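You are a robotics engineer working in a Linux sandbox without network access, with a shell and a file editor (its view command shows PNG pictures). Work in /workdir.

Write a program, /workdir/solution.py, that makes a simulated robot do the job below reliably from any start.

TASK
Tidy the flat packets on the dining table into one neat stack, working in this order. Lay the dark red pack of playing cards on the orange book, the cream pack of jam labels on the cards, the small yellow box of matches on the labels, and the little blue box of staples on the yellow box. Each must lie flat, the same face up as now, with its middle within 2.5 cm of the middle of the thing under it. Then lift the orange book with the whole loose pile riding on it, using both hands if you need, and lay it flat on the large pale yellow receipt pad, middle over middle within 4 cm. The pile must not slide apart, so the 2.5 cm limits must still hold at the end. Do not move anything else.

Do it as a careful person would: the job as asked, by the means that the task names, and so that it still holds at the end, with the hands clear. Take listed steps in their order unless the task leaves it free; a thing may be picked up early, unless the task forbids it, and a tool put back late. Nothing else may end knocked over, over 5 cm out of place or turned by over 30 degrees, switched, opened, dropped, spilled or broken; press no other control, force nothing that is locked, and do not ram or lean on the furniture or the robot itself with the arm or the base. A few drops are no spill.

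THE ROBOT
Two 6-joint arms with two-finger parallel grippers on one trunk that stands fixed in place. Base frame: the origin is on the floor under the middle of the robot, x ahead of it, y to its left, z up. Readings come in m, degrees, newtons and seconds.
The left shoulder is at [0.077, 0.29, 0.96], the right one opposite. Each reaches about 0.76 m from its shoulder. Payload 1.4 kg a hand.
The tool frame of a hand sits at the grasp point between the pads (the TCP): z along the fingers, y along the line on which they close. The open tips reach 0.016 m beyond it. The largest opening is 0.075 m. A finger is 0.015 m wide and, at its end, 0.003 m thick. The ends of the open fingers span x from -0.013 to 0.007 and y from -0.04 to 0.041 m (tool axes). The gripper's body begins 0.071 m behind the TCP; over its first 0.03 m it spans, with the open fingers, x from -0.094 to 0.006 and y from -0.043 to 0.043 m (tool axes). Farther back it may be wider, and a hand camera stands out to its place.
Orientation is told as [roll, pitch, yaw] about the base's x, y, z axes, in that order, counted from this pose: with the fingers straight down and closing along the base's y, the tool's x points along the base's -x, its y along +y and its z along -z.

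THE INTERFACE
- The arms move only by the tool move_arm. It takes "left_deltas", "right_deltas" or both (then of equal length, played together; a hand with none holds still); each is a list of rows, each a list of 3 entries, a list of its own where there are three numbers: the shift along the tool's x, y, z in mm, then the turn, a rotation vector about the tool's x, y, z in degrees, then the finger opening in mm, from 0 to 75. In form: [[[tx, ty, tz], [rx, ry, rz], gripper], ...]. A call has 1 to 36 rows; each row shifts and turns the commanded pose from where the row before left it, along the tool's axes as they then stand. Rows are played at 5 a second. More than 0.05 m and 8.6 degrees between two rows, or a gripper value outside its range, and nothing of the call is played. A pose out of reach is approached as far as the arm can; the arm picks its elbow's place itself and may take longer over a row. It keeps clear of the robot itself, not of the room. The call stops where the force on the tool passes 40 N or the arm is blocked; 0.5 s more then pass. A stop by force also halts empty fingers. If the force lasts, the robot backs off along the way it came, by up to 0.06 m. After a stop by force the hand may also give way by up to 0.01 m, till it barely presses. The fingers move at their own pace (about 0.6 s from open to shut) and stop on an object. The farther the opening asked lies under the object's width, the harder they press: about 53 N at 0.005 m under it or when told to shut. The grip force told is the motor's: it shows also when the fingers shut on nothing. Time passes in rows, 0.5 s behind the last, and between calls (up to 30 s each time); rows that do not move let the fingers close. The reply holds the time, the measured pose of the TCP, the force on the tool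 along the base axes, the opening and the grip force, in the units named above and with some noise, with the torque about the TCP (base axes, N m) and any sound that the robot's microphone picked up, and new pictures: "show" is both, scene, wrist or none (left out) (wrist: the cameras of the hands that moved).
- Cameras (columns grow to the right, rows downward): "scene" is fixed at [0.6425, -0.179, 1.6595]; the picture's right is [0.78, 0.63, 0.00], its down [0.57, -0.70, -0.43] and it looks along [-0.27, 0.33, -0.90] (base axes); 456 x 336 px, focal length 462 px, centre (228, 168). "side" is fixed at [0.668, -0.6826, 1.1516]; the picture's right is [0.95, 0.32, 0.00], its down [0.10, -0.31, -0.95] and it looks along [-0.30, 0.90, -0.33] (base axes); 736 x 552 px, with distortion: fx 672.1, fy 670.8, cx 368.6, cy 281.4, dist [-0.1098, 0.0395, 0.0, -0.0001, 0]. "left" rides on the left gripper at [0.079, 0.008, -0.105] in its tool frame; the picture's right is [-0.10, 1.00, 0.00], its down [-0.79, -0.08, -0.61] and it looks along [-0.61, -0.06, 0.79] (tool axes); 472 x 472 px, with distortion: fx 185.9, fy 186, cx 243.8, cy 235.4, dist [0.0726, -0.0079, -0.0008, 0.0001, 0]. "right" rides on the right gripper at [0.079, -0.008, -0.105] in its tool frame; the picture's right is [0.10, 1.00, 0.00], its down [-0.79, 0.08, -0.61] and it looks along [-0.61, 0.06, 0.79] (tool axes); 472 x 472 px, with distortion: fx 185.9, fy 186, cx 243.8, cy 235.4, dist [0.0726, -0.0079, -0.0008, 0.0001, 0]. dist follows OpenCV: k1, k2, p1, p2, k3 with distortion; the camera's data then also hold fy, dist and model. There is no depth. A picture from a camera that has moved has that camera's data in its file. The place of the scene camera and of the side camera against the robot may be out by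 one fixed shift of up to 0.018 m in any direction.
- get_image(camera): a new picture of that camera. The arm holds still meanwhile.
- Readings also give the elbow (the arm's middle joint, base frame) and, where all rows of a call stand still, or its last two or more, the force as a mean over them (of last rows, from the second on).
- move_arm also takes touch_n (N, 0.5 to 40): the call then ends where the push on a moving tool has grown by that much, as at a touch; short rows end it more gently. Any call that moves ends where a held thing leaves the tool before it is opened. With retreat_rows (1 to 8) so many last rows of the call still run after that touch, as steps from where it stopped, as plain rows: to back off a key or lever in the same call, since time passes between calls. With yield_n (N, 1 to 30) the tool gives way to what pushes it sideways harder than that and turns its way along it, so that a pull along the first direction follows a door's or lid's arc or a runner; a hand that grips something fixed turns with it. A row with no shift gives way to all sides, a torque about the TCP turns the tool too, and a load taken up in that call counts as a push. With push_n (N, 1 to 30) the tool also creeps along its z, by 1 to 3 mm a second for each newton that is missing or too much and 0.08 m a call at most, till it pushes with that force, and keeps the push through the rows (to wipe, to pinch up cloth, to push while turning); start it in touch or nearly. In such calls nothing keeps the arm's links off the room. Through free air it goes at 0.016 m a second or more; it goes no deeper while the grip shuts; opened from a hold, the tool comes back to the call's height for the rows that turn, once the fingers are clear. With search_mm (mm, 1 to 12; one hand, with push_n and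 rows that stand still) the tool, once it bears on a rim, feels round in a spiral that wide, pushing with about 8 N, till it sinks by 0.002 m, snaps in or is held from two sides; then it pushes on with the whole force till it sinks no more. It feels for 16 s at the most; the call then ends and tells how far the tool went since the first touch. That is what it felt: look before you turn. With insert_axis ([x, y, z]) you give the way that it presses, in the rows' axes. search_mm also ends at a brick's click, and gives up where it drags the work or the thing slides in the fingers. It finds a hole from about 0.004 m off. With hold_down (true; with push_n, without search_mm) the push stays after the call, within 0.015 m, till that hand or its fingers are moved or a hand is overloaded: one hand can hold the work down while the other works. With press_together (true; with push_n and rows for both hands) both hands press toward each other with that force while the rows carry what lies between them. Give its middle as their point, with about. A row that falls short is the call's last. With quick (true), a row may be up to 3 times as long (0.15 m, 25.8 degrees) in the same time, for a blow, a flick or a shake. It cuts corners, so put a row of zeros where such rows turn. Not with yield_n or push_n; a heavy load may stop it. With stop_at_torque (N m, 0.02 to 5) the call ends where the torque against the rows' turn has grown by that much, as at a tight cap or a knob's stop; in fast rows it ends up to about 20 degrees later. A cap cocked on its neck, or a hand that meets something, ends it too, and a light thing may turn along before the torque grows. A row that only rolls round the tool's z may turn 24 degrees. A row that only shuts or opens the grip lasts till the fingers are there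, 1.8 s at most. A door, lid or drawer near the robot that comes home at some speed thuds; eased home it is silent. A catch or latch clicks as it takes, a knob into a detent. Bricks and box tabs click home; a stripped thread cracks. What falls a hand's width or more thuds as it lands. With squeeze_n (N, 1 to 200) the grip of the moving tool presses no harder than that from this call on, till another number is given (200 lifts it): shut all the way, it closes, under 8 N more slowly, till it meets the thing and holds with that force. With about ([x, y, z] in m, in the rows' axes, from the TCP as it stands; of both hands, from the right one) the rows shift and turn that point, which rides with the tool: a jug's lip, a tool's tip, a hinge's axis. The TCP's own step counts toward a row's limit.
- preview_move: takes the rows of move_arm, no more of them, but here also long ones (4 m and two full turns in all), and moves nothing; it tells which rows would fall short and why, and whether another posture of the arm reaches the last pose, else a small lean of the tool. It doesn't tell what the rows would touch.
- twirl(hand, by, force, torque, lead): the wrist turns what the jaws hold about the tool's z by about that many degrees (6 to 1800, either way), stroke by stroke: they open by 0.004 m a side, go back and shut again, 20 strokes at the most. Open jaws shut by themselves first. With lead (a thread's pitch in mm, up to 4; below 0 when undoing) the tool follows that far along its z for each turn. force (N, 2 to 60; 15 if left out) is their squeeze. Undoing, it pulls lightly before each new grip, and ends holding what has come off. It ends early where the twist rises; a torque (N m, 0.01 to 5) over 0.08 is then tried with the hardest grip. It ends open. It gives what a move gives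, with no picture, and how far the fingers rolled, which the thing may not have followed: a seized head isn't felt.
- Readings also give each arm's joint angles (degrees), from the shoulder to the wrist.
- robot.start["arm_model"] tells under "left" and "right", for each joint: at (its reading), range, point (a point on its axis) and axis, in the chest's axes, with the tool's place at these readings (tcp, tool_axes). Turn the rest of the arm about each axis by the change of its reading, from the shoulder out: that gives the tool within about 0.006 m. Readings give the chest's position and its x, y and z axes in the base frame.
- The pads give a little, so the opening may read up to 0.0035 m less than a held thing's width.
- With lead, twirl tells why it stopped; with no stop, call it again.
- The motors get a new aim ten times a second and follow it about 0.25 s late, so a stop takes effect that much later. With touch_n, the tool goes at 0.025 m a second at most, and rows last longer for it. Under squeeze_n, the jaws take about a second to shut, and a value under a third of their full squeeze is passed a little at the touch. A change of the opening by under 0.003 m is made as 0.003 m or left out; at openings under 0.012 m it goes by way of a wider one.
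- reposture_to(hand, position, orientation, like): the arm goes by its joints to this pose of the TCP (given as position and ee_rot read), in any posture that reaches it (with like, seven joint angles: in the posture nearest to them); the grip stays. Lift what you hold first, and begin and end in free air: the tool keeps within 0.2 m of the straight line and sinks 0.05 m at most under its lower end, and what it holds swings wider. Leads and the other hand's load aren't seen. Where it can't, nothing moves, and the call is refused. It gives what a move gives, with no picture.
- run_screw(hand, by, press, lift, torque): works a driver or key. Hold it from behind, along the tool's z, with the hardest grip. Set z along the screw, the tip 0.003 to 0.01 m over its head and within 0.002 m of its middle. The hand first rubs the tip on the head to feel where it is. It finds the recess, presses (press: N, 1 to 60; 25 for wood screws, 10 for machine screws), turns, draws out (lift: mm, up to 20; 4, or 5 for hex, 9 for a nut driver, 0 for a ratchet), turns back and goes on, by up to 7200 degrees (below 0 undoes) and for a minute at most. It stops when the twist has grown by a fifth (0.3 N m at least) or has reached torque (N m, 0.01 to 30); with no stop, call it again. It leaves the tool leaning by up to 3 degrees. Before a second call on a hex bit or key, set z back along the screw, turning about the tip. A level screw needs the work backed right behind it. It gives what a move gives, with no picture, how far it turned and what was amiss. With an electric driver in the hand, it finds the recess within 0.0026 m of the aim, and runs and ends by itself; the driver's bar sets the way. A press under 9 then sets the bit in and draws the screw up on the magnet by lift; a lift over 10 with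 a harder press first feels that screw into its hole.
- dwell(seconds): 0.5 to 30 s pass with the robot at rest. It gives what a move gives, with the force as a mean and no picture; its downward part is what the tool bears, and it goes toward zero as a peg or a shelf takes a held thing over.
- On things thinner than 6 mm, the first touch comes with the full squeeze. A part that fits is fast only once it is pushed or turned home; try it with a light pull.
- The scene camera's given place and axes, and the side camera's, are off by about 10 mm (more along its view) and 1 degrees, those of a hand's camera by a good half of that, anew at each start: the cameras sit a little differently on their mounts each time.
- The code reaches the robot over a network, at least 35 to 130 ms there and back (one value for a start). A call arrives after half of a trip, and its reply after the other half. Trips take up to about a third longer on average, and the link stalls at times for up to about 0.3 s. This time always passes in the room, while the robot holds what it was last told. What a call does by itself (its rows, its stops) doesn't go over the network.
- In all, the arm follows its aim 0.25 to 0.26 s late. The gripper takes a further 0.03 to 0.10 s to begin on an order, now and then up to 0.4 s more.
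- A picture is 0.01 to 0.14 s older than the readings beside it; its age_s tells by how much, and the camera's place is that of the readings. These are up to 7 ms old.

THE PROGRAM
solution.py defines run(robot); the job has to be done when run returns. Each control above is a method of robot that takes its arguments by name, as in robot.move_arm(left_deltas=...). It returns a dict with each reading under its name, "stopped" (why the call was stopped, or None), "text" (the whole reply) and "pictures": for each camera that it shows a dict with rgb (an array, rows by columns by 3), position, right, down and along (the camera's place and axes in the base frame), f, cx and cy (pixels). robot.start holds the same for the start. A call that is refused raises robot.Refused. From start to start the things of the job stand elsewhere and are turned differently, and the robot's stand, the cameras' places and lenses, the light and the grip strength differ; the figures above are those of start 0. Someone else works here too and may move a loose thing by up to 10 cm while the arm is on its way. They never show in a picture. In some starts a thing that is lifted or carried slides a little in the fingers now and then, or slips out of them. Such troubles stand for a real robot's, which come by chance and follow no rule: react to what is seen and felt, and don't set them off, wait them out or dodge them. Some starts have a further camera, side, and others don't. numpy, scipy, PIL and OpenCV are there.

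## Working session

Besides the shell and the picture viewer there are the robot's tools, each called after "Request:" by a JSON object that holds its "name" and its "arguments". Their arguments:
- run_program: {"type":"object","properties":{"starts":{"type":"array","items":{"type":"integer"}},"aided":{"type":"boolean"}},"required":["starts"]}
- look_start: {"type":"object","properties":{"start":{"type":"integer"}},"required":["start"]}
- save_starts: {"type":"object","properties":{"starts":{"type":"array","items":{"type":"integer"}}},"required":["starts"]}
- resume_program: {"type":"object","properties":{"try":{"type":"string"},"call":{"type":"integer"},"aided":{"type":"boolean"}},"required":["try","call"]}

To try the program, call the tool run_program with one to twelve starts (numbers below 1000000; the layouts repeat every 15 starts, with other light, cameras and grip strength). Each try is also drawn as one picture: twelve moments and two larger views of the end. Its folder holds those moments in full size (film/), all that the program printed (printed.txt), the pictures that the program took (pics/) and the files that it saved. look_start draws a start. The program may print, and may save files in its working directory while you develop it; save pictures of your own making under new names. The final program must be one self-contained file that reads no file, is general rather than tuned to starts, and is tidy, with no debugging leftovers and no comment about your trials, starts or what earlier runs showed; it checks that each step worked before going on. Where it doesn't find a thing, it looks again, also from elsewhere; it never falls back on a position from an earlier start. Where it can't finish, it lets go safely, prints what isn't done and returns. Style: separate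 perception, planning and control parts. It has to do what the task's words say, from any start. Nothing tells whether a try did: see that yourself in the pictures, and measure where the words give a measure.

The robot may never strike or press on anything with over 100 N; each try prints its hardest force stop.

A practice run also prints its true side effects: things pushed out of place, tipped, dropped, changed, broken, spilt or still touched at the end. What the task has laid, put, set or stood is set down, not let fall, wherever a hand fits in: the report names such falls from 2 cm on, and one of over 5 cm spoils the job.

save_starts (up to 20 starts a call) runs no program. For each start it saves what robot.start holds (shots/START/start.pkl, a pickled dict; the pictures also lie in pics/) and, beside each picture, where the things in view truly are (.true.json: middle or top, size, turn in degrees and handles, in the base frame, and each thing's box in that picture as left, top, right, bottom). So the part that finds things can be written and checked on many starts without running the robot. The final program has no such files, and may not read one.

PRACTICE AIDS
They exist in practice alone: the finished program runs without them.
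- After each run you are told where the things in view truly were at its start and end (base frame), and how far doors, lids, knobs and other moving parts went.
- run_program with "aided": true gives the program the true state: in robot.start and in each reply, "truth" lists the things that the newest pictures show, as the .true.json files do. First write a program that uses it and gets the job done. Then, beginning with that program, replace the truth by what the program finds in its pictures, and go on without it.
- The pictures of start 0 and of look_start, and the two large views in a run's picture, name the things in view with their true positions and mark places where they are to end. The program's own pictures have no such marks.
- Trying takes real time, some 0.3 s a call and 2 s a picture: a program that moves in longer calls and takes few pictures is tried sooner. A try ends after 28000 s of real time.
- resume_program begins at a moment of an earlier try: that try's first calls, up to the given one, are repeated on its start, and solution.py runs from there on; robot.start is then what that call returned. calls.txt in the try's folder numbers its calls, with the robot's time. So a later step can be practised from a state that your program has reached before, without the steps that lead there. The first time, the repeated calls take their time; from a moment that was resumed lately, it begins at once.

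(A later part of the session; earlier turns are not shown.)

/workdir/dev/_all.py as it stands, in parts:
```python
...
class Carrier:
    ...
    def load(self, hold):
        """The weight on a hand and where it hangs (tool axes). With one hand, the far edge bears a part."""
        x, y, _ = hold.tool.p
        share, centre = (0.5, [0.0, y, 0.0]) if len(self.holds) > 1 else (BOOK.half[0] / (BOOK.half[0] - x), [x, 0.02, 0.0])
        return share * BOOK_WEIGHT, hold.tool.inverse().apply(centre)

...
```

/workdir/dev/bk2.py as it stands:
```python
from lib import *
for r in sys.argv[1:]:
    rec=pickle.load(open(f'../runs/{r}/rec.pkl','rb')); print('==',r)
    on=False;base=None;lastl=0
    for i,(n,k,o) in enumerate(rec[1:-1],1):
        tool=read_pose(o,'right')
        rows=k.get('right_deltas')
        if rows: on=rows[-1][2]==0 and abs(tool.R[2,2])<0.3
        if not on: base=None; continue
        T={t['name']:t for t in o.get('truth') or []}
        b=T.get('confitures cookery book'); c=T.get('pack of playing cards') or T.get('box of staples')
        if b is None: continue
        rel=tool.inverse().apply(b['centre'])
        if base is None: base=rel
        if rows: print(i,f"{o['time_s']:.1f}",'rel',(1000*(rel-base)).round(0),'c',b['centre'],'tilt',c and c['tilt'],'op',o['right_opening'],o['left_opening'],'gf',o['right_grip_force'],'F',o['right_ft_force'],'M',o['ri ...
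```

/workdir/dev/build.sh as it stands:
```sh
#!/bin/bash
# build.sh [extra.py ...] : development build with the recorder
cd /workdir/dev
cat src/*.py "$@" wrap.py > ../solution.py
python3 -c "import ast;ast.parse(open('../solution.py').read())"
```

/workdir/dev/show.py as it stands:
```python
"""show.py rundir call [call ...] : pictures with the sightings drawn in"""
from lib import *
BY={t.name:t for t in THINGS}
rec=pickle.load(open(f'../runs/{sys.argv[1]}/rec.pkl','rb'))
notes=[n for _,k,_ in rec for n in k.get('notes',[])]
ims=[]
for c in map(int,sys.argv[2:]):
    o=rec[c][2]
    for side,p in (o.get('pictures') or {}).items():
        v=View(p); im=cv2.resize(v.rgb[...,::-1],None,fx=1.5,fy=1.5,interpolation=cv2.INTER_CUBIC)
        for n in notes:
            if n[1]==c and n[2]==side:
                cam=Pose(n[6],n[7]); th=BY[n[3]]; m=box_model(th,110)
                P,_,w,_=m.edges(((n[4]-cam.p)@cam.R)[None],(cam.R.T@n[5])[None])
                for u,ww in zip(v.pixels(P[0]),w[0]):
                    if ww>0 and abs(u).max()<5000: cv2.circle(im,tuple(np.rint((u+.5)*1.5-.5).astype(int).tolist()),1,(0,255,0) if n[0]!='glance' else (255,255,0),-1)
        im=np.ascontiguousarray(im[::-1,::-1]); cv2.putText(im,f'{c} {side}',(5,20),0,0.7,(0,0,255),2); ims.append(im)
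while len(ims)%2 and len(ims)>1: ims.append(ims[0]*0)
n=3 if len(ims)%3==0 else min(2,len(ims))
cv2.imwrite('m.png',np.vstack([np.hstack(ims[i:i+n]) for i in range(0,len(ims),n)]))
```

```bash
cd /workdir/dev && echo '_REPLAY = ("/workdir/runs/013_start5/rec.pkl", 184)' > ex_r.py && ./build.sh ex_r.py
```

```text
(no output)
```

Request:
{"name": "resume_program", "arguments": {"try": "013_start5", "call": 184, "aided": true}}

```text
start 5: the program ran to its end; ended at 672 s after 190 calls; force stops 0; side effects: box of staples was dropped, not set down; picture: runs/016_start5/film.png
truly, at the start (base frame, m): pack of playing cards middle [0.414, 0.261, 0.758], turned -180.0 degrees; confitures cookery book middle [0.57, -0.04, 0.808], turned 90.0 degrees; pack of jam labels middle [0.392, -0.081, 0.754], turned -90.0 degrees; box of matches middle [0.397, 0.112, 0.76], turned 42.0 degrees; box of staples middle [0.382, 0.018, 0.757], turned 51.0 degrees; pad of rent receipts middle [0.64, 0.18, 0.829], turned 180.0 degrees; pains cookery book middle [0.57, -0.01, 0.77], turned 90.0 degrees; conserves cookery book middle [0.64, 0.18, 0.803], turned 92.0 degrees; red display book cover middle [0.63, 0.206, 0.782], turned to -0.0 degrees (shut 0.0, open 170.0); red display book middle [0.63, 0.198, 0.765], turned -90.0 degrees; black lead middle [0.578, -0.328, 0.752]; torch button middle [0.649, 0.41, 0.77], slid to -0.0 (shut 0.0, open 0.002)
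truly, at the end (base frame, m): pack of playing cards middle [0.619, 0.171, 0.879], turned -113.0 degrees; confitures cookery book middle [0.619, 0.167, 0.853], turned -4.0 degrees; pack of jam labels middle [0.618, 0.172, 0.891], turned 157.0 degrees; box of matches middle [0.615, 0.172, 0.905], turned -22.0 degrees; box of staples middle [0.615, 0.167, 0.923], turned -24.0 degrees; pad of rent receipts middle [0.648, 0.177, 0.829], turned -177.0 degrees; laptop lid middle [0.618, -0.449, 0.776], turned to -0.0 degrees (shut 0.0, open 130.0); black lead middle [0.578, -0.328, 0.752]; black laptop middle [0.618, -0.455, 0.76], turned -3.0 degrees; torch button middle [0.649, 0.41, 0.77], slid to -0.0 (shut 0.0, open 0.002); teaspoon middle [0.64, 0.609, 0.754], turned -100.0 degrees
truly, parts that move: red display book cover turns from 0 (shut) to 170 (open) degrees: -0 at the start, -0 to -0 on the way, -0 at the end; torch button slides from 0 (shut) to 2 (open) mm: -0 at the start, -0 to -0 on the way, -0 at the end; laptop lid turns from 0 (shut) to 130 (open) degrees: -0 at the start, -0 to -0 on the way, -0 at the end; torch crank turns from 0 (shut) to 360 (open) degrees: 0 at the start, 0 to 0 on the way, 0 at the end
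Setback: a move was stopped in row 7 (left hand): the held thing left the tool; the commanded pose is now the measured one.
Done: the book lies on the pad with its pile.
```

```bash
cd /workdir/dev && export OMP_NUM_THREADS=1 && sed -n '/book plan/,$p' ../runs/016_start5/log.txt | cut -c1-280 | head -90; python3 bk2.py 016_start5 | cut -c1-220
```

```text
[184] book plan rooms 6.1609 [8, 10] pull [-0.001 -0.001  0.018] headings [75, -50] yaw -7.0 offset [-0.022 -0.006  0.064]
[190]   sight l book q 1.50 seen 0.77 [ 0.568 -0.035  0.805] yaw 1 tilt 0.0 err [-1.8  5.1 -2.6] truetilt 90
[190]   gauge [ 1.631 -2.845  2.589]
[196]   sight r book q 1.67 seen 0.61 [ 0.566 -0.045  0.807] yaw -1 tilt 0.0 err [-4.1 -4.8 -1.4] truetilt 90
[196]   gauge [3.905 7.067 1.355]
[198]   sight r book q 1.42 seen 0.80 [ 0.572 -0.026  0.808] yaw -2 tilt 0.0 err [ 2.  14.3  0.4] truetilt 90
[198]   gauge [ -2.231 -12.039  -0.427]
[215]    carry [ 0.571 -0.038  0.817] [ 0.195  3.798 -0.58 ] aim [ 0.571 -0.04   0.818] [2.082 3.695 0.439] [(0.036, [3.0, 70.0, 95.0, -69.0, 19.0, 90.0])]
[216]   watch l book q 1.32 seen 0.98 [ 0.582 -0.05   0.806] yaw -3 tilt 6.8 err [ 10.4 -11.1  -9.1] truetilt 86
[216]   watch [ 11.741 -12.094 -11.422] [ 0.364  6.762 -2.701] believed [ 0.195  3.798 -0.58 ]
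[217]    carry [ 0.577 -0.045  0.814] [ 1.767 10.66  -3.058] aim [ 0.557 -0.029  0.838] [3.568 5.468 2.167] [(0.036, [4.0, 69.0, 98.0, -72.0, 20.0, 95.0])]
[218]    carry [ 0.569 -0.038  0.817] [ 2.308 12.663 -1.809] aim [ 0.548 -0.023  0.851] [4.087 4.733 4.136] [(0.036, [5.0, 68.0, 99.0, -72.0, 19.0, 97.0])]
[219]    carry [ 0.562 -0.033  0.831] [ 2.599 11.19   0.898] aim [ 0.548 -0.023  0.86 ] [4.181 2.71  5.349] [(0.0372, [5.0, 68.0, 98.0, -74.0, 17.0, 99.0])]
[220]   watch l book q 1.56 seen 1.00 [ 0.565 -0.029  0.833] yaw -5 tilt 11.5 err [4.3 0.1 1.1] truetilt 78
[220]   watch [2.993 3.954 2.459] [-2.055 11.278 -4.771] believed [ 2.599 11.19   0.898]
[222]   watch l book q 1.54 seen 1.00 [ 0.566 -0.028  0.833] yaw -4 tilt 11.6 err [4.7 1.5 0.9] truetilt 78
[222]   watch [ 0.496  1.32  -0.183] [-2.277 11.401 -4.193] believed [-2.055 11.278 -4.771]
[229]    carry [ 0.571 -0.028  0.867] [-1.405  1.015 -1.745] aim [ 0.548 -0.023  0.88 ] [ 5.336 -4.422  8.606] [(0.0369, [5.0, 68.0, 93.0, -81.0, 14.0, 100.0]), (0.0357, [15.0, 58.0, 116.0, -79.0, 53.0, 88.0])]
[230]    carry [ 0.589 -0.036  0.896] [-0.665 -0.375 -0.382] aim [ 0.567 -0.033  0.906] [ 6.197 -5.061  9.706] [(0.0369, [3.0, 69.0, 85.0, -81.0, 11.0, 107.0]), (0.0357, [16.0, 54.0, 114.0, -72.0, 56.0, 87.0])]
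[231]   watch r book q 1.42 seen 0.80 [ 0.588 -0.032  0.895] yaw -0 tilt 0.8 err [2.5 5.6 1.8] truetilt 90
[231]   watch [-1.787 -0.303 -0.559] [-0.638  0.476 -0.122] believed [-0.637 -0.119 -0.282]
[232]    carry [ 0.594 -0.003  0.895] [ 0.581 -0.764 -0.69 ] aim [0.572 0.001 0.906] [ 6.219 -5.141  9.113] [(0.0369, [7.0, 71.0, 82.0, -81.0, 16.0, 105.0]), (0.0357, [12.0, 53.0, 114.0, -72.0, 51.0, 85.0])]
[233]    carry [0.597 0.038 0.887] [ 0.19   1.721 -1.341] aim [0.577 0.04  0.905] [ 5.624 -4.485  8.056] [(0.0369, [11.0, 70.0, 81.0, -72.0, 20.0, 100.0]), (0.0357, [6.0, 53.0, 114.0, -70.0, 44.0, 85.0])]
[234]    carry [0.603 0.07  0.896] [-0.117  0.55  -2.824] aim [0.584 0.072 0.911] [ 5.156 -5.44   6.738] [(0.0366, [15.0, 69.0, 80.0, -66.0, 25.0, 96.0]), (0.0357, [1.0, 54.0, 111.0, -69.0, 37.0, 85.0])]
[235]    carry [0.611 0.104 0.904] [-0.371 -0.868 -4.17 ] aim [0.59  0.108 0.909] [ 5.021 -5.715  5.641] [(0.0366, [18.0, 69.0, 76.0, -61.0, 30.0, 93.0]), (0.0357, [-4.0, 55.0, 107.0, -68.0, 31.0, 86.0])]
[236]    carry [0.614 0.139 0.891] [-0.304 -0.216 -5.019] aim [0.593 0.143 0.898] [ 5.182 -5.217  4.611] [(0.0366, [22.0, 73.0, 70.0, -58.0, 34.0, 92.0]), (0.0357, [-8.0, 58.0, 103.0, -66.0, 26.0, 85.0])]
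[237]    carry [0.618 0.173 0.894] [ 0.164  0.048 -6.143] aim [0.599 0.177 0.901] [ 5.32  -5.16   3.418] [(0.0366, [25.0, 76.0, 63.0, -53.0, 38.0, 92.0]), (0.0357, [-13.0, 59.0, 98.0, -60.0, 20.0, 84.0])]
[238]   watch l book q 1.58 seen 0.86 [0.617 0.169 0.893] yaw -9 tilt 2.3 err [0.7 3.7 1.2] truetilt 90
[238]   watch [-0.097 -4.758 -0.25 ] [ 1.757 -1.513 -9.011] believed [ 0.276 -0.273 -6.745]
[239]   sight r pad q 1.75 seen 0.62 [0.644 0.186 0.835] yaw 90 tilt 0.0 err [-4.3  8.6  6.5] truetilt 0
[239]   gauge [-2.112 -6.279 -6.471]
[239]   watch r book q 1.39 seen 0.89 [0.615 0.168 0.892] yaw -5 tilt 0.7 err [-0.6  3.1  0.3] truetilt 90
[239]   watch [-0.054  0.896  1.825] [ 0.646 -0.296 -5.454] believed [ 1.819 -1.425 -8.926]
[239] book place [-0.024 -0.008  0.024] 0.0297 [array([-0.068, -0.055, -0.002]), array([-0.063,  0.056,  0.   ])]
[240]    carry [0.618 0.171 0.871] [ 0.224  0.615 -6.321] aim [0.602 0.181 0.882] [ 4.924 -4.997  2.535] [(0.0366, [26.0, 79.0, 60.0, -53.0, 40.0, 92.0]), (0.0357, [-13.0, 63.0, 94.0, -60.0, 19.0, 84.0])]
[241]    lower [-0.033 -0.136  9.297] [ 0.116  0.934 -6.374] aim [0.602 0.181 0.874]
[242]    lower [-0.317  0.315  1.433] [ 0.074  0.86  -6.378] aim [0.602 0.181 0.866]
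[243]    lower [ 0.003 -0.253  0.792] [ 0.272  0.285 -6.573] aim [0.602 0.181 0.862]
[247]   bite right 0.018 0.0028
[253]   watch r book q 1.56 seen 1.00 [0.62  0.172 0.853] yaw -8 tilt 0.8 err [ 0.5  4.7 -1.2] truetilt 90
[253]   watch [2.025 1.281 0.825] [ 0.764 -0.35  -8.223] believed [ 0.152  0.715 -6.673]
[253]   bite right -0.0313 0.0011
[255]   bite left 0.0204 0.0021
[263]   watch l book q 1.51 seen 1.00 [0.618 0.178 0.855] yaw -8 tilt 0.5 err [-1.3 11.3  1.9] truetilt 90
[263]   watch [-1.853  6.609  2.02 ] [-0.073 -0.522 -8.357] believed [ 0.764 -0.35  -8.223]
[263]   bite left -0.0272 -0.0008
[274]   sight l book q 1.91 seen 0.77 [0.62  0.167 0.851] yaw -9 tilt 0.0 err [ 1.4  0.1 -2. ] truetilt 90
[274]   glance l matches q 1.39 seen 0.63 [0.618 0.174 0.904] yaw -22 tilt 0.0 err [ 2.8  0.2 -1.2] truetilt 0
[274]   sight l staples q 1.81 seen 0.90 [0.626 0.176 0.919] yaw -17 tilt 0.0 err [ 6.1  0.8 -3.6] truetilt 0
[274] scene book [0.62  0.167 0.853] -9 [1 0]; pad [0.642 0.179 0.829] 90 [-6  2]; cream [0.641 0.179 0.803] 0 [-7  2]; binder [0.639 0.205 0.766] -0 ; lower [ 0.574 -0.009  0.77 ] -0 [4 1]; laptop [ 0.625 -0.452  0.765] -3 ; cards [0.619 0.167 0.879] 159 [ 0 -4]; labels [0.613 0
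[274] pick box of staples left lean 44.0 width 0.035
[278]   sight l staples q 2.15 seen 1.00 [0.625 0.177 0.925] yaw -18 tilt 0.0 err [5.  1.9 2.2] truetilt 0
[278]   gauge [ 1.023 -1.064 -2.705]
[281]   sight l staples q 2.19 seen 1.00 [0.625 0.175 0.923] yaw -18 tilt 0.0 err [ 4.8  0.1 -0.4] truetilt 0
[281]   gauge [ 1.238  0.685 -0.09 ]
[292] Setback: a move was stopped in row 7 (left hand): the held thing left the tool; the commanded pose is now the measured one.
[311] merits book 2.06 pad 1.60 cream 1.60 binder 1.91 lower 2.36 laptop 1.99 staples 1.43 matches 1.73 labels 1.60 cards 1.60
[331] merits book 2.10 pad 1.60 cream 1.60 binder 1.93 lower 2.42 laptop 2.02 staples 1.56 matches 1.81 labels 1.60 cards 1.60
[331] scene book [0.62  0.168 0.853] -9 [1 1]; pad [0.642 0.179 0.829] 90 [-6  2]; cream [0.641 0.179 0.803] 0 [-7  2]; binder [0.636 0.206 0.766] -0 ; lower [ 0.571 -0.009  0.77 ] -0 [1 1]; laptop [ 0.624 -0.451  0.765] -3 ; cards [0.619 0.169 0.879] 159 [ 0 -2]; labels [0.613 0
[332] pick box of staples left lean 44.0 width 0.035
[336]   sight l staples q 2.15 seen 1.00 [0.63  0.178 0.924] yaw -18 tilt 0.0 err [ 4.4 -0.3  1. ] truetilt 0
[336]   gauge [ 1.109  1.138 -1.484]
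[341]   sight l staples q 2.15 seen 1.00 [0.631 0.178 0.923] yaw -18 tilt 0.0 err [ 4.8  0.3 -0.1] truetilt 0
[341]   gauge [ 0.678  0.474 -0.386]
[355] lay box of staples on box of matches [0.618 0.172 0.922] -22.5151
[358]   held l staples q 1.71 seen 0.49 [0.616 0.174 0.966] yaw -21 tilt 2.5 err [3.3 1.  0.5] truetilt 2
[358]   in hand [-1.837  0.812  0.431] 1.4371 0.0347
[358]   sight l matches q 2.20 seen 1.00 [0.62  0.172 0.905] yaw -22 tilt 0.0 err [ 5.1  0.4 -0.4] truetilt 0
[358]   gauge [-2.44  -0.918  0.373]
[361]   held l staples q 1.64 seen 0.51 [0.616 0.171 0.937] yaw -22 tilt 0.4 err [2.4 3.9 1.1] truetilt 1
[361]   in hand [-0.371  0.425  0.059] 0.5531 0.0347
[373]   sight l book q 1.82 seen 0.45 [0.62  0.17  0.853] yaw -9 tilt 0.0 err [1.4 3.  0.1] truetilt 90
[373]   gauge [ 0.068 -1.681 -0.084]
[373]   sight l staples q 2.22 seen 1.00 [0.617 0.167 0.923] yaw -24 tilt 0.0 err [ 2.3  0.3 -0.3] truetilt 0
== 016_start5
212 370.1 rel [0. 0. 0.] c [0.57, -0.04, 0.808] tilt 0 op 0.0363 0.0536 gf 57.2 F [-1.4, -1.2, 0.6] M [0.62, -0.12, 0.03] LF 2.8
213 370.8 rel [0. 0. 0.] c [0.57, -0.04, 0.808] tilt 0 op 0.0363 0.0536 gf 56.6 F [-0.8, -0.7, 1.0] M [0.6, -0.12, -0.03] LF 2.0
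214 373.4 rel [-0. -3.  0.] c [0.57, -0.04, 0.808] tilt 0 op 0.0363 0.0536 gf 56.4 F [-0.7, -0.2, -6.7] M [-0.12, -0.1, -0.09] LF 2.6
215 374.9 rel [ 2. -4.  2.] c [0.572, -0.039, 0.815] tilt 4 op 0.036 0.0536 gf 54.4 F [4.8, 0.4, -12.5] M [-0.47, 0.01, -0.01] LF 2.7
217 377.5 rel [-1. -6. -0.] c [0.569, -0.037, 0.822] tilt 8 op 0.036 0.0536 gf 54.1 F [4.8, -0.2, -11.9] M [-0.58, 0.04, -0.11] LF 1.1
218 378.6 rel [-0. -6.  0.] c [0.561, -0.031, 0.826] tilt 10 op 0.036 0.0536 gf 54.1 F [2.3, -1.3, -9.9] M [-0.59, 0.24, -0.11] LF 1.9
219 380.3 rel [ -8. -13.  -1.] c [0.561, -0.029, 0.832] tilt 12 op 0.0372 0.0536 gf 56.8 F [-0.5, -1.7, -2.3] M [-0.4, 0.24, -0.03] LF 2.3
228 390.8 rel [ -9. -12.  -2.] c [0.562, -0.03, 0.833] tilt 12 op 0.0369 0.0357 gf 56.8 F [-3.1, -1.0, -0.7] M [-0.69, 0.68, -0.07] LF -1.7
229 393.0 rel [ -8. -11.  -2.] c [0.568, -0.03, 0.864] tilt 2 op 0.0369 0.0357 gf 57.1 F [1.8, -1.7, -6.0] M [0.06, 0.4, 0.06] LF -11.2
230 394.9 rel [ -7. -11.  -2.] c [0.586, -0.038, 0.893] tilt 1 op 0.0369 0.0357 gf 56.4 F [-5.3, 0.9, -2.5] M [-0.21, 0.34, -0.04] LF -8.6
231 395.6 rel [ -7. -11.  -2.] c [0.586, -0.038, 0.893] tilt 1 op 0.0369 0.0357 gf 56.8 F [-3.3, 1.5, -3.3] M [-0.2, 0.37, -0.08] LF -6.9
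232 397.6 rel [ -7. -11.  -2.] c [0.591, -0.01, 0.893] tilt 2 op 0.0369 0.0357 gf 56.9 F [-3.5, -0.5, -3.3] M [-0.94, 0.27, -0.23] LF -5.4
233 399.6 rel [ -9. -12.  -3.] c [0.594, 0.03, 0.885] tilt 2 op 0.0369 0.0357 gf 57.3 F [-2.3, -2.3, -5.6] M [-0.27, 0.44, 0.04] LF -5.5
234 401.4 rel [ -9. -12.  -3.] c [0.6, 0.062, 0.894] tilt 1 op 0.0366 0.0357 gf 56.6 F [0.5, -3.0, -6.9] M [0.05, 0.43, 0.06] LF -0.9
235 403.3 rel [-11. -11.  -3.] c [0.609, 0.096, 0.903] tilt 1 op 0.0366 0.0357 gf 57.4 F [0.5, -1.5, -4.7] M [-0.15, 0.5, 0.04] LF -1.1
236 405.2 rel [-11. -11.  -4.] c [0.611, 0.131, 0.889] tilt 1 op 0.0366 0.0357 gf 57.1 F [-7.6, -5.1, -1.1] M [0.28, 0.49, 0.06] LF -5.3
237 407.1 rel [-12. -12.  -4.] c [0.616, 0.165, 0.892] tilt 1 op 0.0366 0.0357 gf 57.3 F [-13.5, -8.0, 2.8] M [0.26, 0.46, 0.1] LF -1.2
239 408.8 rel [-11. -12.  -4.] c [0.616, 0.165, 0.892] tilt 1 op 0.0366 0.0357 gf 57.2 F [-6.2, -4.8, -0.8] M [0.02, 0.49, 0.14] LF -1.1
240 410.5 rel [-12. -12.  -5.] c [0.619, 0.167, 0.871] tilt 1 op 0.0366 0.0357 gf 57.2 F [-6.7, -5.2, -0.5] M [0.01, 0.6, 0.09] LF 1.1
241 411.6 rel [-13. -11.  -5.] c [0.619, 0.167, 0.863] tilt 1 op 0.0366 0.0357 gf 57.5 F [-13.2, -8.5, 2.6] M [0.03, 0.57, 0.1] LF 0.2
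242 412.5 rel [-13. -12.  -5.] c [0.619, 0.167, 0.855] tilt 1 op 0.0366 0.0357 gf 56.9 F [-2.1, -2.8, -1.1] M [0.14, 0.75, 0.13] LF 0.5
243 413.3 rel [-13. -12.  -5.] c [0.619, 0.167, 0.854] tilt 0 op 0.0366 0.0357 gf 56.6 F [-7.2, -4.9, -0.4] M [-0.04, 0.66, 0.1] LF 0.0
244 416.6 rel [-12.  -9.  -3.] c [0.619, 0.167, 0.854] tilt 1 op 0.0363 0.0357 gf 57.0 F [5.2, 2.0, -4.2] M [-0.03, 0.0, -0.04] LF -0.5
245 417.4 rel [-12.  -9.  -3.] c [0.619, 0.167, 0.854] tilt 1 op 0.0363 0.0357 gf 56.8 F [2.3, 1.2, -1.5] M [-0.08, 0.02, -0.05] LF -0.5
```

View /workdir/runs/016_start5/film.png

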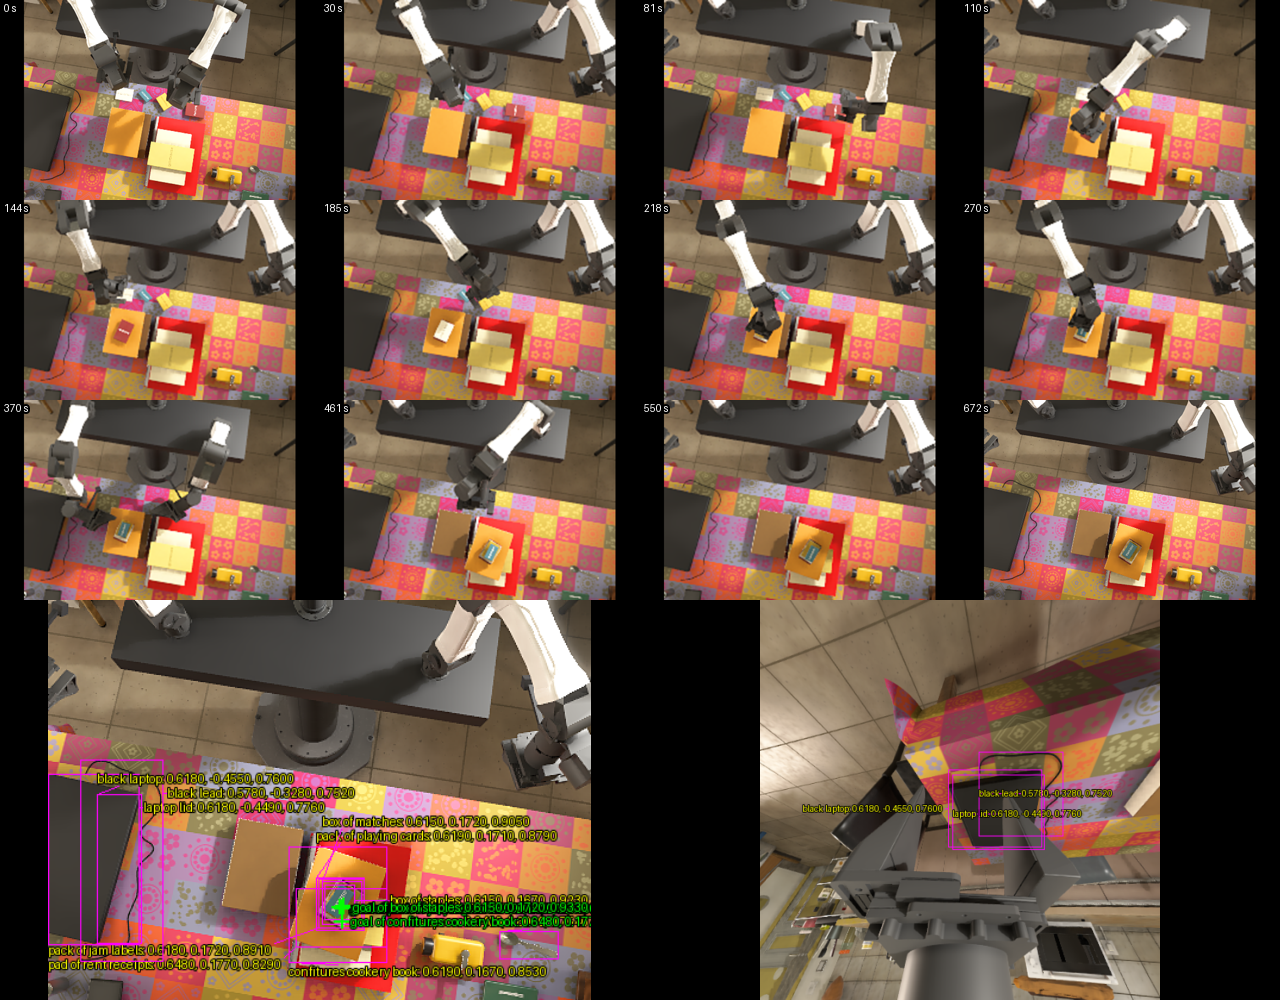

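```bash
cd /workdir/dev && export OMP_NUM_THREADS=1 && cat ../runs/016_start5/printed.txt; grep -l "left the tool\|left the fingers" ../runs/*/log.txt; python3 - <<'E'
import pickle,numpy as np
L=pickle.load(open('../runs/016_start5/rec.pkl','rb'))
for i in list(range(226,246))+list(range(286,296)):
    o=L[i][2]; T={t['name']:t for t in o.get('truth') or []}
    g=lambda n:(T[n]['centre'],T[n].get('turned',T[n].get('yaw'))) if n in T else None
    print(i,o['time_s'],o['left_position'],o['left_ee_rot'],o['left_opening'],o['left_grip_force'],'pad',g('pad of rent receipts'),'st',g('box of staples'), o['stopped'])
print(L[292][2]['text'])
E
cat held.py; tail -3 ../runs/016_start5/calls.txt
```

```text
Setback: a move was stopped in row 7 (left hand): the held thing left the tool; the commanded pose is now the measured one.
Done: the book lies on the pad with its pile.
../runs/011_start22/log.txt
../runs/011_start3/log.txt
../runs/011_start5/log.txt
../runs/016_start5/log.txt
226 387.4 [0.5133, 0.0415, 0.8223] [-80.6, 10.5, 36.5] 0.0357 56.5 pad ([0.644, 0.178, 0.829], -179.0) st ([0.577, -0.019, 0.899], -14.0) None
227 388.2 [0.5133, 0.0415, 0.8223] [-80.6, 10.5, 36.5] 0.0357 56.8 pad ([0.644, 0.178, 0.829], -179.0) st ([0.577, -0.019, 0.899], -14.0) None
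228 390.8 [0.5132, 0.041, 0.824] [-81.3, 9.7, 36.1] 0.0357 56.7 pad ([0.644, 0.178, 0.829], -178.0) st ([0.577, -0.019, 0.9], -14.0) None
229 393.0 [0.5168, 0.0376, 0.845] [-86.0, 1.2, 38.1] 0.0357 56.8 pad ([0.648, 0.177, 0.829], -177.0) st ([0.571, -0.02, 0.933], -11.0) None
230 394.9 [0.5336, 0.0274, 0.8729] [-86.1, -0.6, 39.3] 0.0357 56.3 pad ([0.648, 0.177, 0.829], -177.0) st ([0.587, -0.029, 0.962], -10.0) None
231 395.6 [0.5335, 0.0273, 0.8728] [-86.1, -0.6, 39.3] 0.0357 57.0 pad ([0.648, 0.177, 0.829], -177.0) st ([0.587, -0.029, 0.962], -10.0) None
232 397.6 [0.5402, 0.0587, 0.8735] [-86.3, -2.0, 38.8] 0.0357 56.5 pad ([0.648, 0.177, 0.829], -177.0) st ([0.591, -0.003, 0.963], -10.0) None
233 399.6 [0.5441, 0.0999, 0.8702] [-85.1, 0.5, 37.9] 0.0357 56.9 pad ([0.648, 0.177, 0.829], -177.0) st ([0.597, 0.038, 0.955], -11.0) None
234 401.4 [0.5521, 0.1331, 0.878] [-86.4, 0.1, 36.3] 0.0357 57.1 pad ([0.648, 0.177, 0.829], -177.0) st ([0.602, 0.07, 0.964], -13.0) None
235 403.3 [0.5629, 0.169, 0.8856] [-87.9, -0.6, 35.1] 0.0357 57.0 pad ([0.648, 0.177, 0.829], -177.0) st ([0.609, 0.105, 0.972], -14.0) None
236 405.2 [0.5666, 0.2044, 0.8744] [-87.8, 0.0, 34.1] 0.0357 56.5 pad ([0.648, 0.177, 0.829], -177.0) st ([0.612, 0.139, 0.959], -15.0) None
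237 407.1 [0.5729, 0.2397, 0.8798] [-87.6, 0.1, 32.8] 0.0357 57.0 pad ([0.648, 0.177, 0.829], -177.0) st ([0.617, 0.172, 0.962], -16.0) None
238 407.9 [0.5729, 0.2397, 0.8799] [-87.7, 0.1, 32.8] 0.0357 57.2 pad ([0.648, 0.177, 0.829], -177.0) st ([0.617, 0.173, 0.962], -16.0) None
239 408.8 [0.573, 0.2398, 0.8799] [-87.7, 0.1, 32.8] 0.0357 56.7 pad ([0.648, 0.177, 0.829], -177.0) st ([0.617, 0.173, 0.962], -16.0) None
240 410.5 [0.5771, 0.2437, 0.8593] [-87.5, 1.0, 31.8] 0.0357 57.4 pad ([0.648, 0.177, 0.829], -177.0) st ([0.622, 0.175, 0.94], -17.0) None
241 411.6 [0.5767, 0.2442, 0.8515] [-87.4, 1.3, 31.7] 0.0357 57.4 pad ([0.648, 0.177, 0.829], -177.0) st ([0.622, 0.175, 0.932], -18.0) None
242 412.5 [0.5766, 0.2451, 0.8434] [-87.5, 1.3, 31.7] 0.0357 56.9 pad ([0.648, 0.177, 0.829], -177.0) st ([0.621, 0.175, 0.925], -18.0) None
243 413.3 [0.5776, 0.2445, 0.8425] [-87.7, 0.7, 31.5] 0.0357 57.2 pad ([0.648, 0.177, 0.829], -177.0) st ([0.621, 0.175, 0.924], -18.0) None
244 416.6 [0.577, 0.2445, 0.8421] [-87.7, 0.7, 31.4] 0.0357 57.4 pad ([0.648, 0.177, 0.83], -177.0) st ([0.62, 0.175, 0.923], -18.0) None
245 417.4 [0.577, 0.2445, 0.8421] [-87.7, 0.7, 31.4] 0.0357 56.7 pad ([0.648, 0.177, 0.83], -177.0) st ([0.62, 0.175, 0.923], -18.0) None
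286 476.1 [0.6203, 0.1783, 0.9317] [2.6, -39.4, -21.1] 0.0549 0.0 pad ([0.648, 0.177, 0.829], -177.0) st ([0.62, 0.175, 0.923], -18.0) None
287 476.9 [0.6191, 0.1784, 0.9269] [2.6, -39.2, -21.1] 0.0549 0.1 pad ([0.648, 0.177, 0.829], -177.0) st ([0.62, 0.175, 0.923], -18.0) None
288 477.6 [0.6188, 0.1782, 0.9248] [2.6, -39.2, -21.1] 0.0549 0.0 pad ([0.648, 0.177, 0.829], -177.0) st ([0.62, 0.175, 0.923], -18.0) None
289 479.8 [0.6196, 0.1769, 0.9243] [2.6, -39.5, -21.4] 0.0341 15.2 pad ([0.648, 0.177, 0.829], -177.0) st ([0.62, 0.174, 0.923], -18.0) None
290 480.5 [0.6196, 0.1769, 0.9243] [2.6, -39.5, -21.4] 0.0341 14.7 pad ([0.648, 0.177, 0.829], -177.0) st ([0.62, 0.174, 0.923], -18.0) None
291 482.3 [0.6185, 0.1777, 0.9604] [2.4, -38.8, -21.2] 0.0341 14.9 pad ([0.648, 0.177, 0.829], -177.0) st ([0.618, 0.174, 0.958], -18.0) None
292 485.7 [0.62, 0.1782, 1.0216] [2.5, -40.6, -21.4] 0.0059 0.1 pad ([0.648, 0.177, 0.829], -177.0) st ([0.626, 0.178, 0.923], -18.0) stopped in row 7 (left hand): the held thing left the tool; the commanded pose is now the measured one
293 486.8 [0.6188, 0.1786, 1.0068] [2.4, -39.8, -21.2] 0.0 10.8 pad ([0.648, 0.177, 0.829], -177.0) st ([0.626, 0.178, 0.923], -18.0) None
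294 488.0 [0.6189, 0.1773, 1.0073] [2.5, -39.8, -21.4] 0.0747 0.1 pad ([0.648, 0.177, 0.829], -177.0) st ([0.626, 0.178, 0.923], -18.0) None
295 488.7 [0.6189, 0.1773, 1.0073] [2.5, -39.8, -21.4] 0.0747 0.2 pad ([0.648, 0.177, 0.829], -177.0) st ([0.626, 0.178, 0.923], -18.0) None
time_s: 485.7
left_position: [0.62, 0.1782, 1.0216]
left_ee_rot: [2.5, -40.6, -21.4]
left_ft_force: [-10.7, 1.3, -5.5]
left_moment: [-0.06, -0.08, 0.04]
left_opening: 0.0059
left_grip_force: 0.1
left_joint angles: [11.7, 48.4, 0.0, 32.7, 58.4, 86.2, -7.3]
left_elbow: [0.2729, 0.2561, 1.1349]
right_position: [0.2721, -0.4632, 0.9817]
right_ee_rot: [1.3, -8.6, -21.3]
right_ft_force: [0.6, 0.4, 0.4]
right_moment: [0.04, 0.01, 0.0]
right_opening: 0.0484
right_grip_force: 0.1
right_joint angles: [-37.3, 0.8, 0.0, 102.5, 68.7, 86.4, -15.8]
right_elbow: [0.079, -0.3139, 1.2241]
left joints allow a turn about the tool's z of: [110.0, -120.0]
chest position: [0.0001, 0.0002, 0.9599]
chest axes: [[1.0, 0.0, 0.0], [0.0, 1.0, 0.0], [0.0, 0.0, 1.0]]
stopped in row 7 (left hand): the held thing left the tool; the commanded pose is now the measured one
from lib import *
for r in sys.argv[1:]:
    rec=pickle.load(open(f'../runs/{r}/rec.pkl','rb')); print('==',r)
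    prev=None
    for i,(n,k,o) in enumerate(rec[1:-1],1):
        for s in SIDES:
            rows=k.get(s+'_deltas')
            if not rows: continue
            if rows[-1][2]==0 and (o[s+'_opening']>0.01 or o['stopped']):
                tool=read_pose(o,s)
                c=[t for t in o.get('truth') or [] if any(w in t['name'] for w in ('pack','box'))]
                c=min(c,key=lambda t:np.linalg.norm(tool.p-t['centre']),default=None)
                if c is None or (abs(o[s+'_opening']-0.0359)<0.0005 and abs(tool.R[2,2])<0.3): continue
                rel=tool.inverse().apply(c['centre'])
                if prev is None or prev[0]!=c['name'] or np.linalg.norm(rel-prev[1])>0.0035 or o['stopped']:
                    print(i,o['time_s'],s[0],c['name'][-7:],'rows',len(rows),'tool',tool.p,'rel',(1000*rel).round(1),'tilt',c['tilt'],'c',c['centre'],'op',o[s+'_opening'],o[s+'_grip_force'],(o['stopped'] or '')[:50], 'SOUND' if 'thud' in o['text'] else '')
                prev=(c['name'],rel)
372 666.7 s move_arm
373 667.4 s move_arm
374 672.0 s move_arm
```

```bash
cd /workdir/dev && export OMP_NUM_THREADS=1 && python3 show.py 016_start5 190 198 216 220 222 231 && python3 - <<'E'
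import pickle,numpy as np
L=pickle.load(open('../runs/016_start5/rec.pkl','rb'))
for i in list(range(212,231)):
    o=L[i][2]; T={t['name']:t for t in o.get('truth') or []}
    g=lambda n:(T[n]['centre'],T[n].get('turned',T[n].get('yaw')),T[n].get('tilt')) if n in T else None
    print(i,o['left_position'],o['left_ee_rot'],o['left_ft_force'],'R',o['right_position'],o['right_ee_rot'],'cream',g('conserves cookery book'),'cards',g('pack of playing cards'))
print(T['confitures cookery book'])
E
```

```text
212 [0.4719, 0.0744, 0.8351] [-77.8, 5.6, 41.3] [0.0, 0.0, 2.8] R [0.5188, -0.0984, 0.8039] [86.9, 1.3, -15.3] cream ([0.64, 0.18, 0.803], 92.0, 90) cards ([0.567, -0.039, 0.834], -104.0, 0)
213 [0.4719, 0.0744, 0.8351] [-77.8, 5.6, 41.3] [-1.1, -0.6, 2.0] R [0.5188, -0.0984, 0.8039] [86.9, 1.3, -15.3] cream ([0.64, 0.18, 0.803], 92.0, 90) cards ([0.567, -0.039, 0.834], -104.0, 0)
214 [0.4719, 0.0744, 0.8351] [-77.8, 5.6, 41.3] [-0.4, -0.1, 2.6] R [0.5189, -0.0984, 0.8062] [87.2, 1.4, -15.2] cream ([0.64, 0.18, 0.803], 92.0, 90) cards ([0.567, -0.039, 0.834], -104.0, 0)
215 [0.4719, 0.0744, 0.8351] [-77.8, 5.6, 41.3] [-1.3, 0.8, 2.7] R [0.5221, -0.0999, 0.8162] [88.0, 5.4, -15.3] cream ([0.64, 0.18, 0.803], 92.0, 90) cards ([0.57, -0.038, 0.841], -104.0, 4)
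216 [0.472, 0.0744, 0.8351] [-77.8, 5.6, 41.3] [-1.3, -0.3, 2.6] R [0.5216, -0.099, 0.8156] [88.0, 5.5, -15.2] cream ([0.64, 0.18, 0.803], 92.0, 90) cards ([0.57, -0.038, 0.841], -104.0, 4)
217 [0.472, 0.0744, 0.8351] [-77.8, 5.6, 41.3] [-1.4, 0.3, 1.1] R [0.5171, -0.0944, 0.827] [88.3, 9.5, -15.8] cream ([0.64, 0.18, 0.803], 92.0, 90) cards ([0.569, -0.036, 0.848], -105.0, 8)
218 [0.472, 0.0744, 0.8351] [-77.8, 5.6, 41.3] [-1.3, -0.4, 1.9] R [0.5112, -0.09, 0.8324] [88.5, 11.6, -14.6] cream ([0.64, 0.18, 0.803], 92.0, 90) cards ([0.563, -0.031, 0.852], -104.0, 10)
219 [0.472, 0.0744, 0.8351] [-77.8, 5.6, 41.3] [-1.0, 0.8, 2.3] R [0.5078, -0.0875, 0.8437] [89.6, 10.3, -11.8] cream ([0.64, 0.18, 0.803], 92.0, 90) cards ([0.567, -0.025, 0.857], -108.0, 12)
220 [0.472, 0.0744, 0.8351] [-77.8, 5.6, 41.3] [-0.9, 0.9, 2.5] R [0.5078, -0.0875, 0.8438] [89.6, 10.3, -11.8] cream ([0.64, 0.18, 0.803], 92.0, 90) cards ([0.567, -0.025, 0.857], -108.0, 12)
221 [0.4899, 0.0741, 0.8274] [-80.7, 10.2, 36.8] [-2.8, 0.0, 2.2] R [0.5078, -0.0875, 0.8438] [89.6, 10.4, -11.8] cream ([0.64, 0.18, 0.803], 92.0, 90) cards ([0.567, -0.025, 0.857], -108.0, 12)
222 [0.4904, 0.0745, 0.8276] [-80.7, 10.1, 36.9] [-2.7, 0.7, 2.8] R [0.5078, -0.0875, 0.8438] [89.6, 10.4, -11.8] cream ([0.64, 0.18, 0.803], 92.0, 90) cards ([0.567, -0.025, 0.857], -108.0, 12)
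223 [0.4973, 0.0651, 0.8288] [-81.4, 9.7, 36.5] [-4.3, 1.3, 3.2] R [0.5078, -0.0875, 0.8439] [89.6, 10.4, -11.8] cream ([0.64, 0.18, 0.803], 92.0, 90) cards ([0.567, -0.025, 0.857], -108.0, 12)
224 [0.5057, 0.0528, 0.8249] [-81.1, 9.9, 36.4] [-2.8, 1.7, 3.1] R [0.5078, -0.0874, 0.8439] [89.6, 10.4, -11.8] cream ([0.64, 0.18, 0.803], 92.0, 90) cards ([0.567, -0.025, 0.857], -108.0, 12)
225 [0.5138, 0.0423, 0.8234] [-81.1, 9.7, 36.5] [-6.2, 3.1, 5.5] R [0.5078, -0.0874, 0.8439] [89.6, 10.5, -11.8] cream ([0.643, 0.178, 0.803], 164.0, 90) cards ([0.567, -0.025, 0.857], -108.0, 12)
226 [0.5133, 0.0415, 0.8223] [-80.6, 10.5, 36.5] [-5.8, 2.0, 4.0] R [0.508, -0.0876, 0.8435] [89.6, 10.4, -11.9] cream ([0.644, 0.178, 0.803], 71.0, 90) cards ([0.567, -0.025, 0.857], -108.0, 12)
227 [0.5133, 0.0415, 0.8223] [-80.6, 10.5, 36.5] [-4.3, 2.5, 4.4] R [0.508, -0.0876, 0.8435] [89.6, 10.4, -11.9] cream ([0.644, 0.178, 0.803], 77.0, 90) cards ([0.567, -0.025, 0.857], -108.0, 12)
228 [0.5132, 0.041, 0.824] [-81.3, 9.7, 36.1] [-4.8, 2.0, -1.7] R [0.5076, -0.0878, 0.8438] [89.7, 9.6, -11.7] cream ([0.645, 0.178, 0.803], -159.0, 90) cards ([0.567, -0.026, 0.858], -108.0, 12)
229 [0.5168, 0.0376, 0.845] [-86.0, 1.2, 38.1] [5.8, 0.4, -11.2] R [0.516, -0.09, 0.8644] [92.3, 0.5, -8.9] cream ([0.648, 0.177, 0.803], -70.0, 90) cards ([0.568, -0.026, 0.89], -106.0, 2)
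230 [0.5336, 0.0274, 0.8729] [-86.1, -0.6, 39.3] [-0.9, 1.4, -8.6] R [0.5364, -0.1, 0.8911] [93.4, -0.7, -7.5] cream ([0.648, 0.177, 0.803], -70.0, 90) cards ([0.586, -0.035, 0.919], -105.0, 1)
{'name': 'confitures cookery book', 'centre': [0.586, -0.038, 0.893], 'size': [0.036, 0.15, 0.2], 'yaw': 146.0, 'tilt': 90, 'foot_top_z': [0.874, 0.912]}
```

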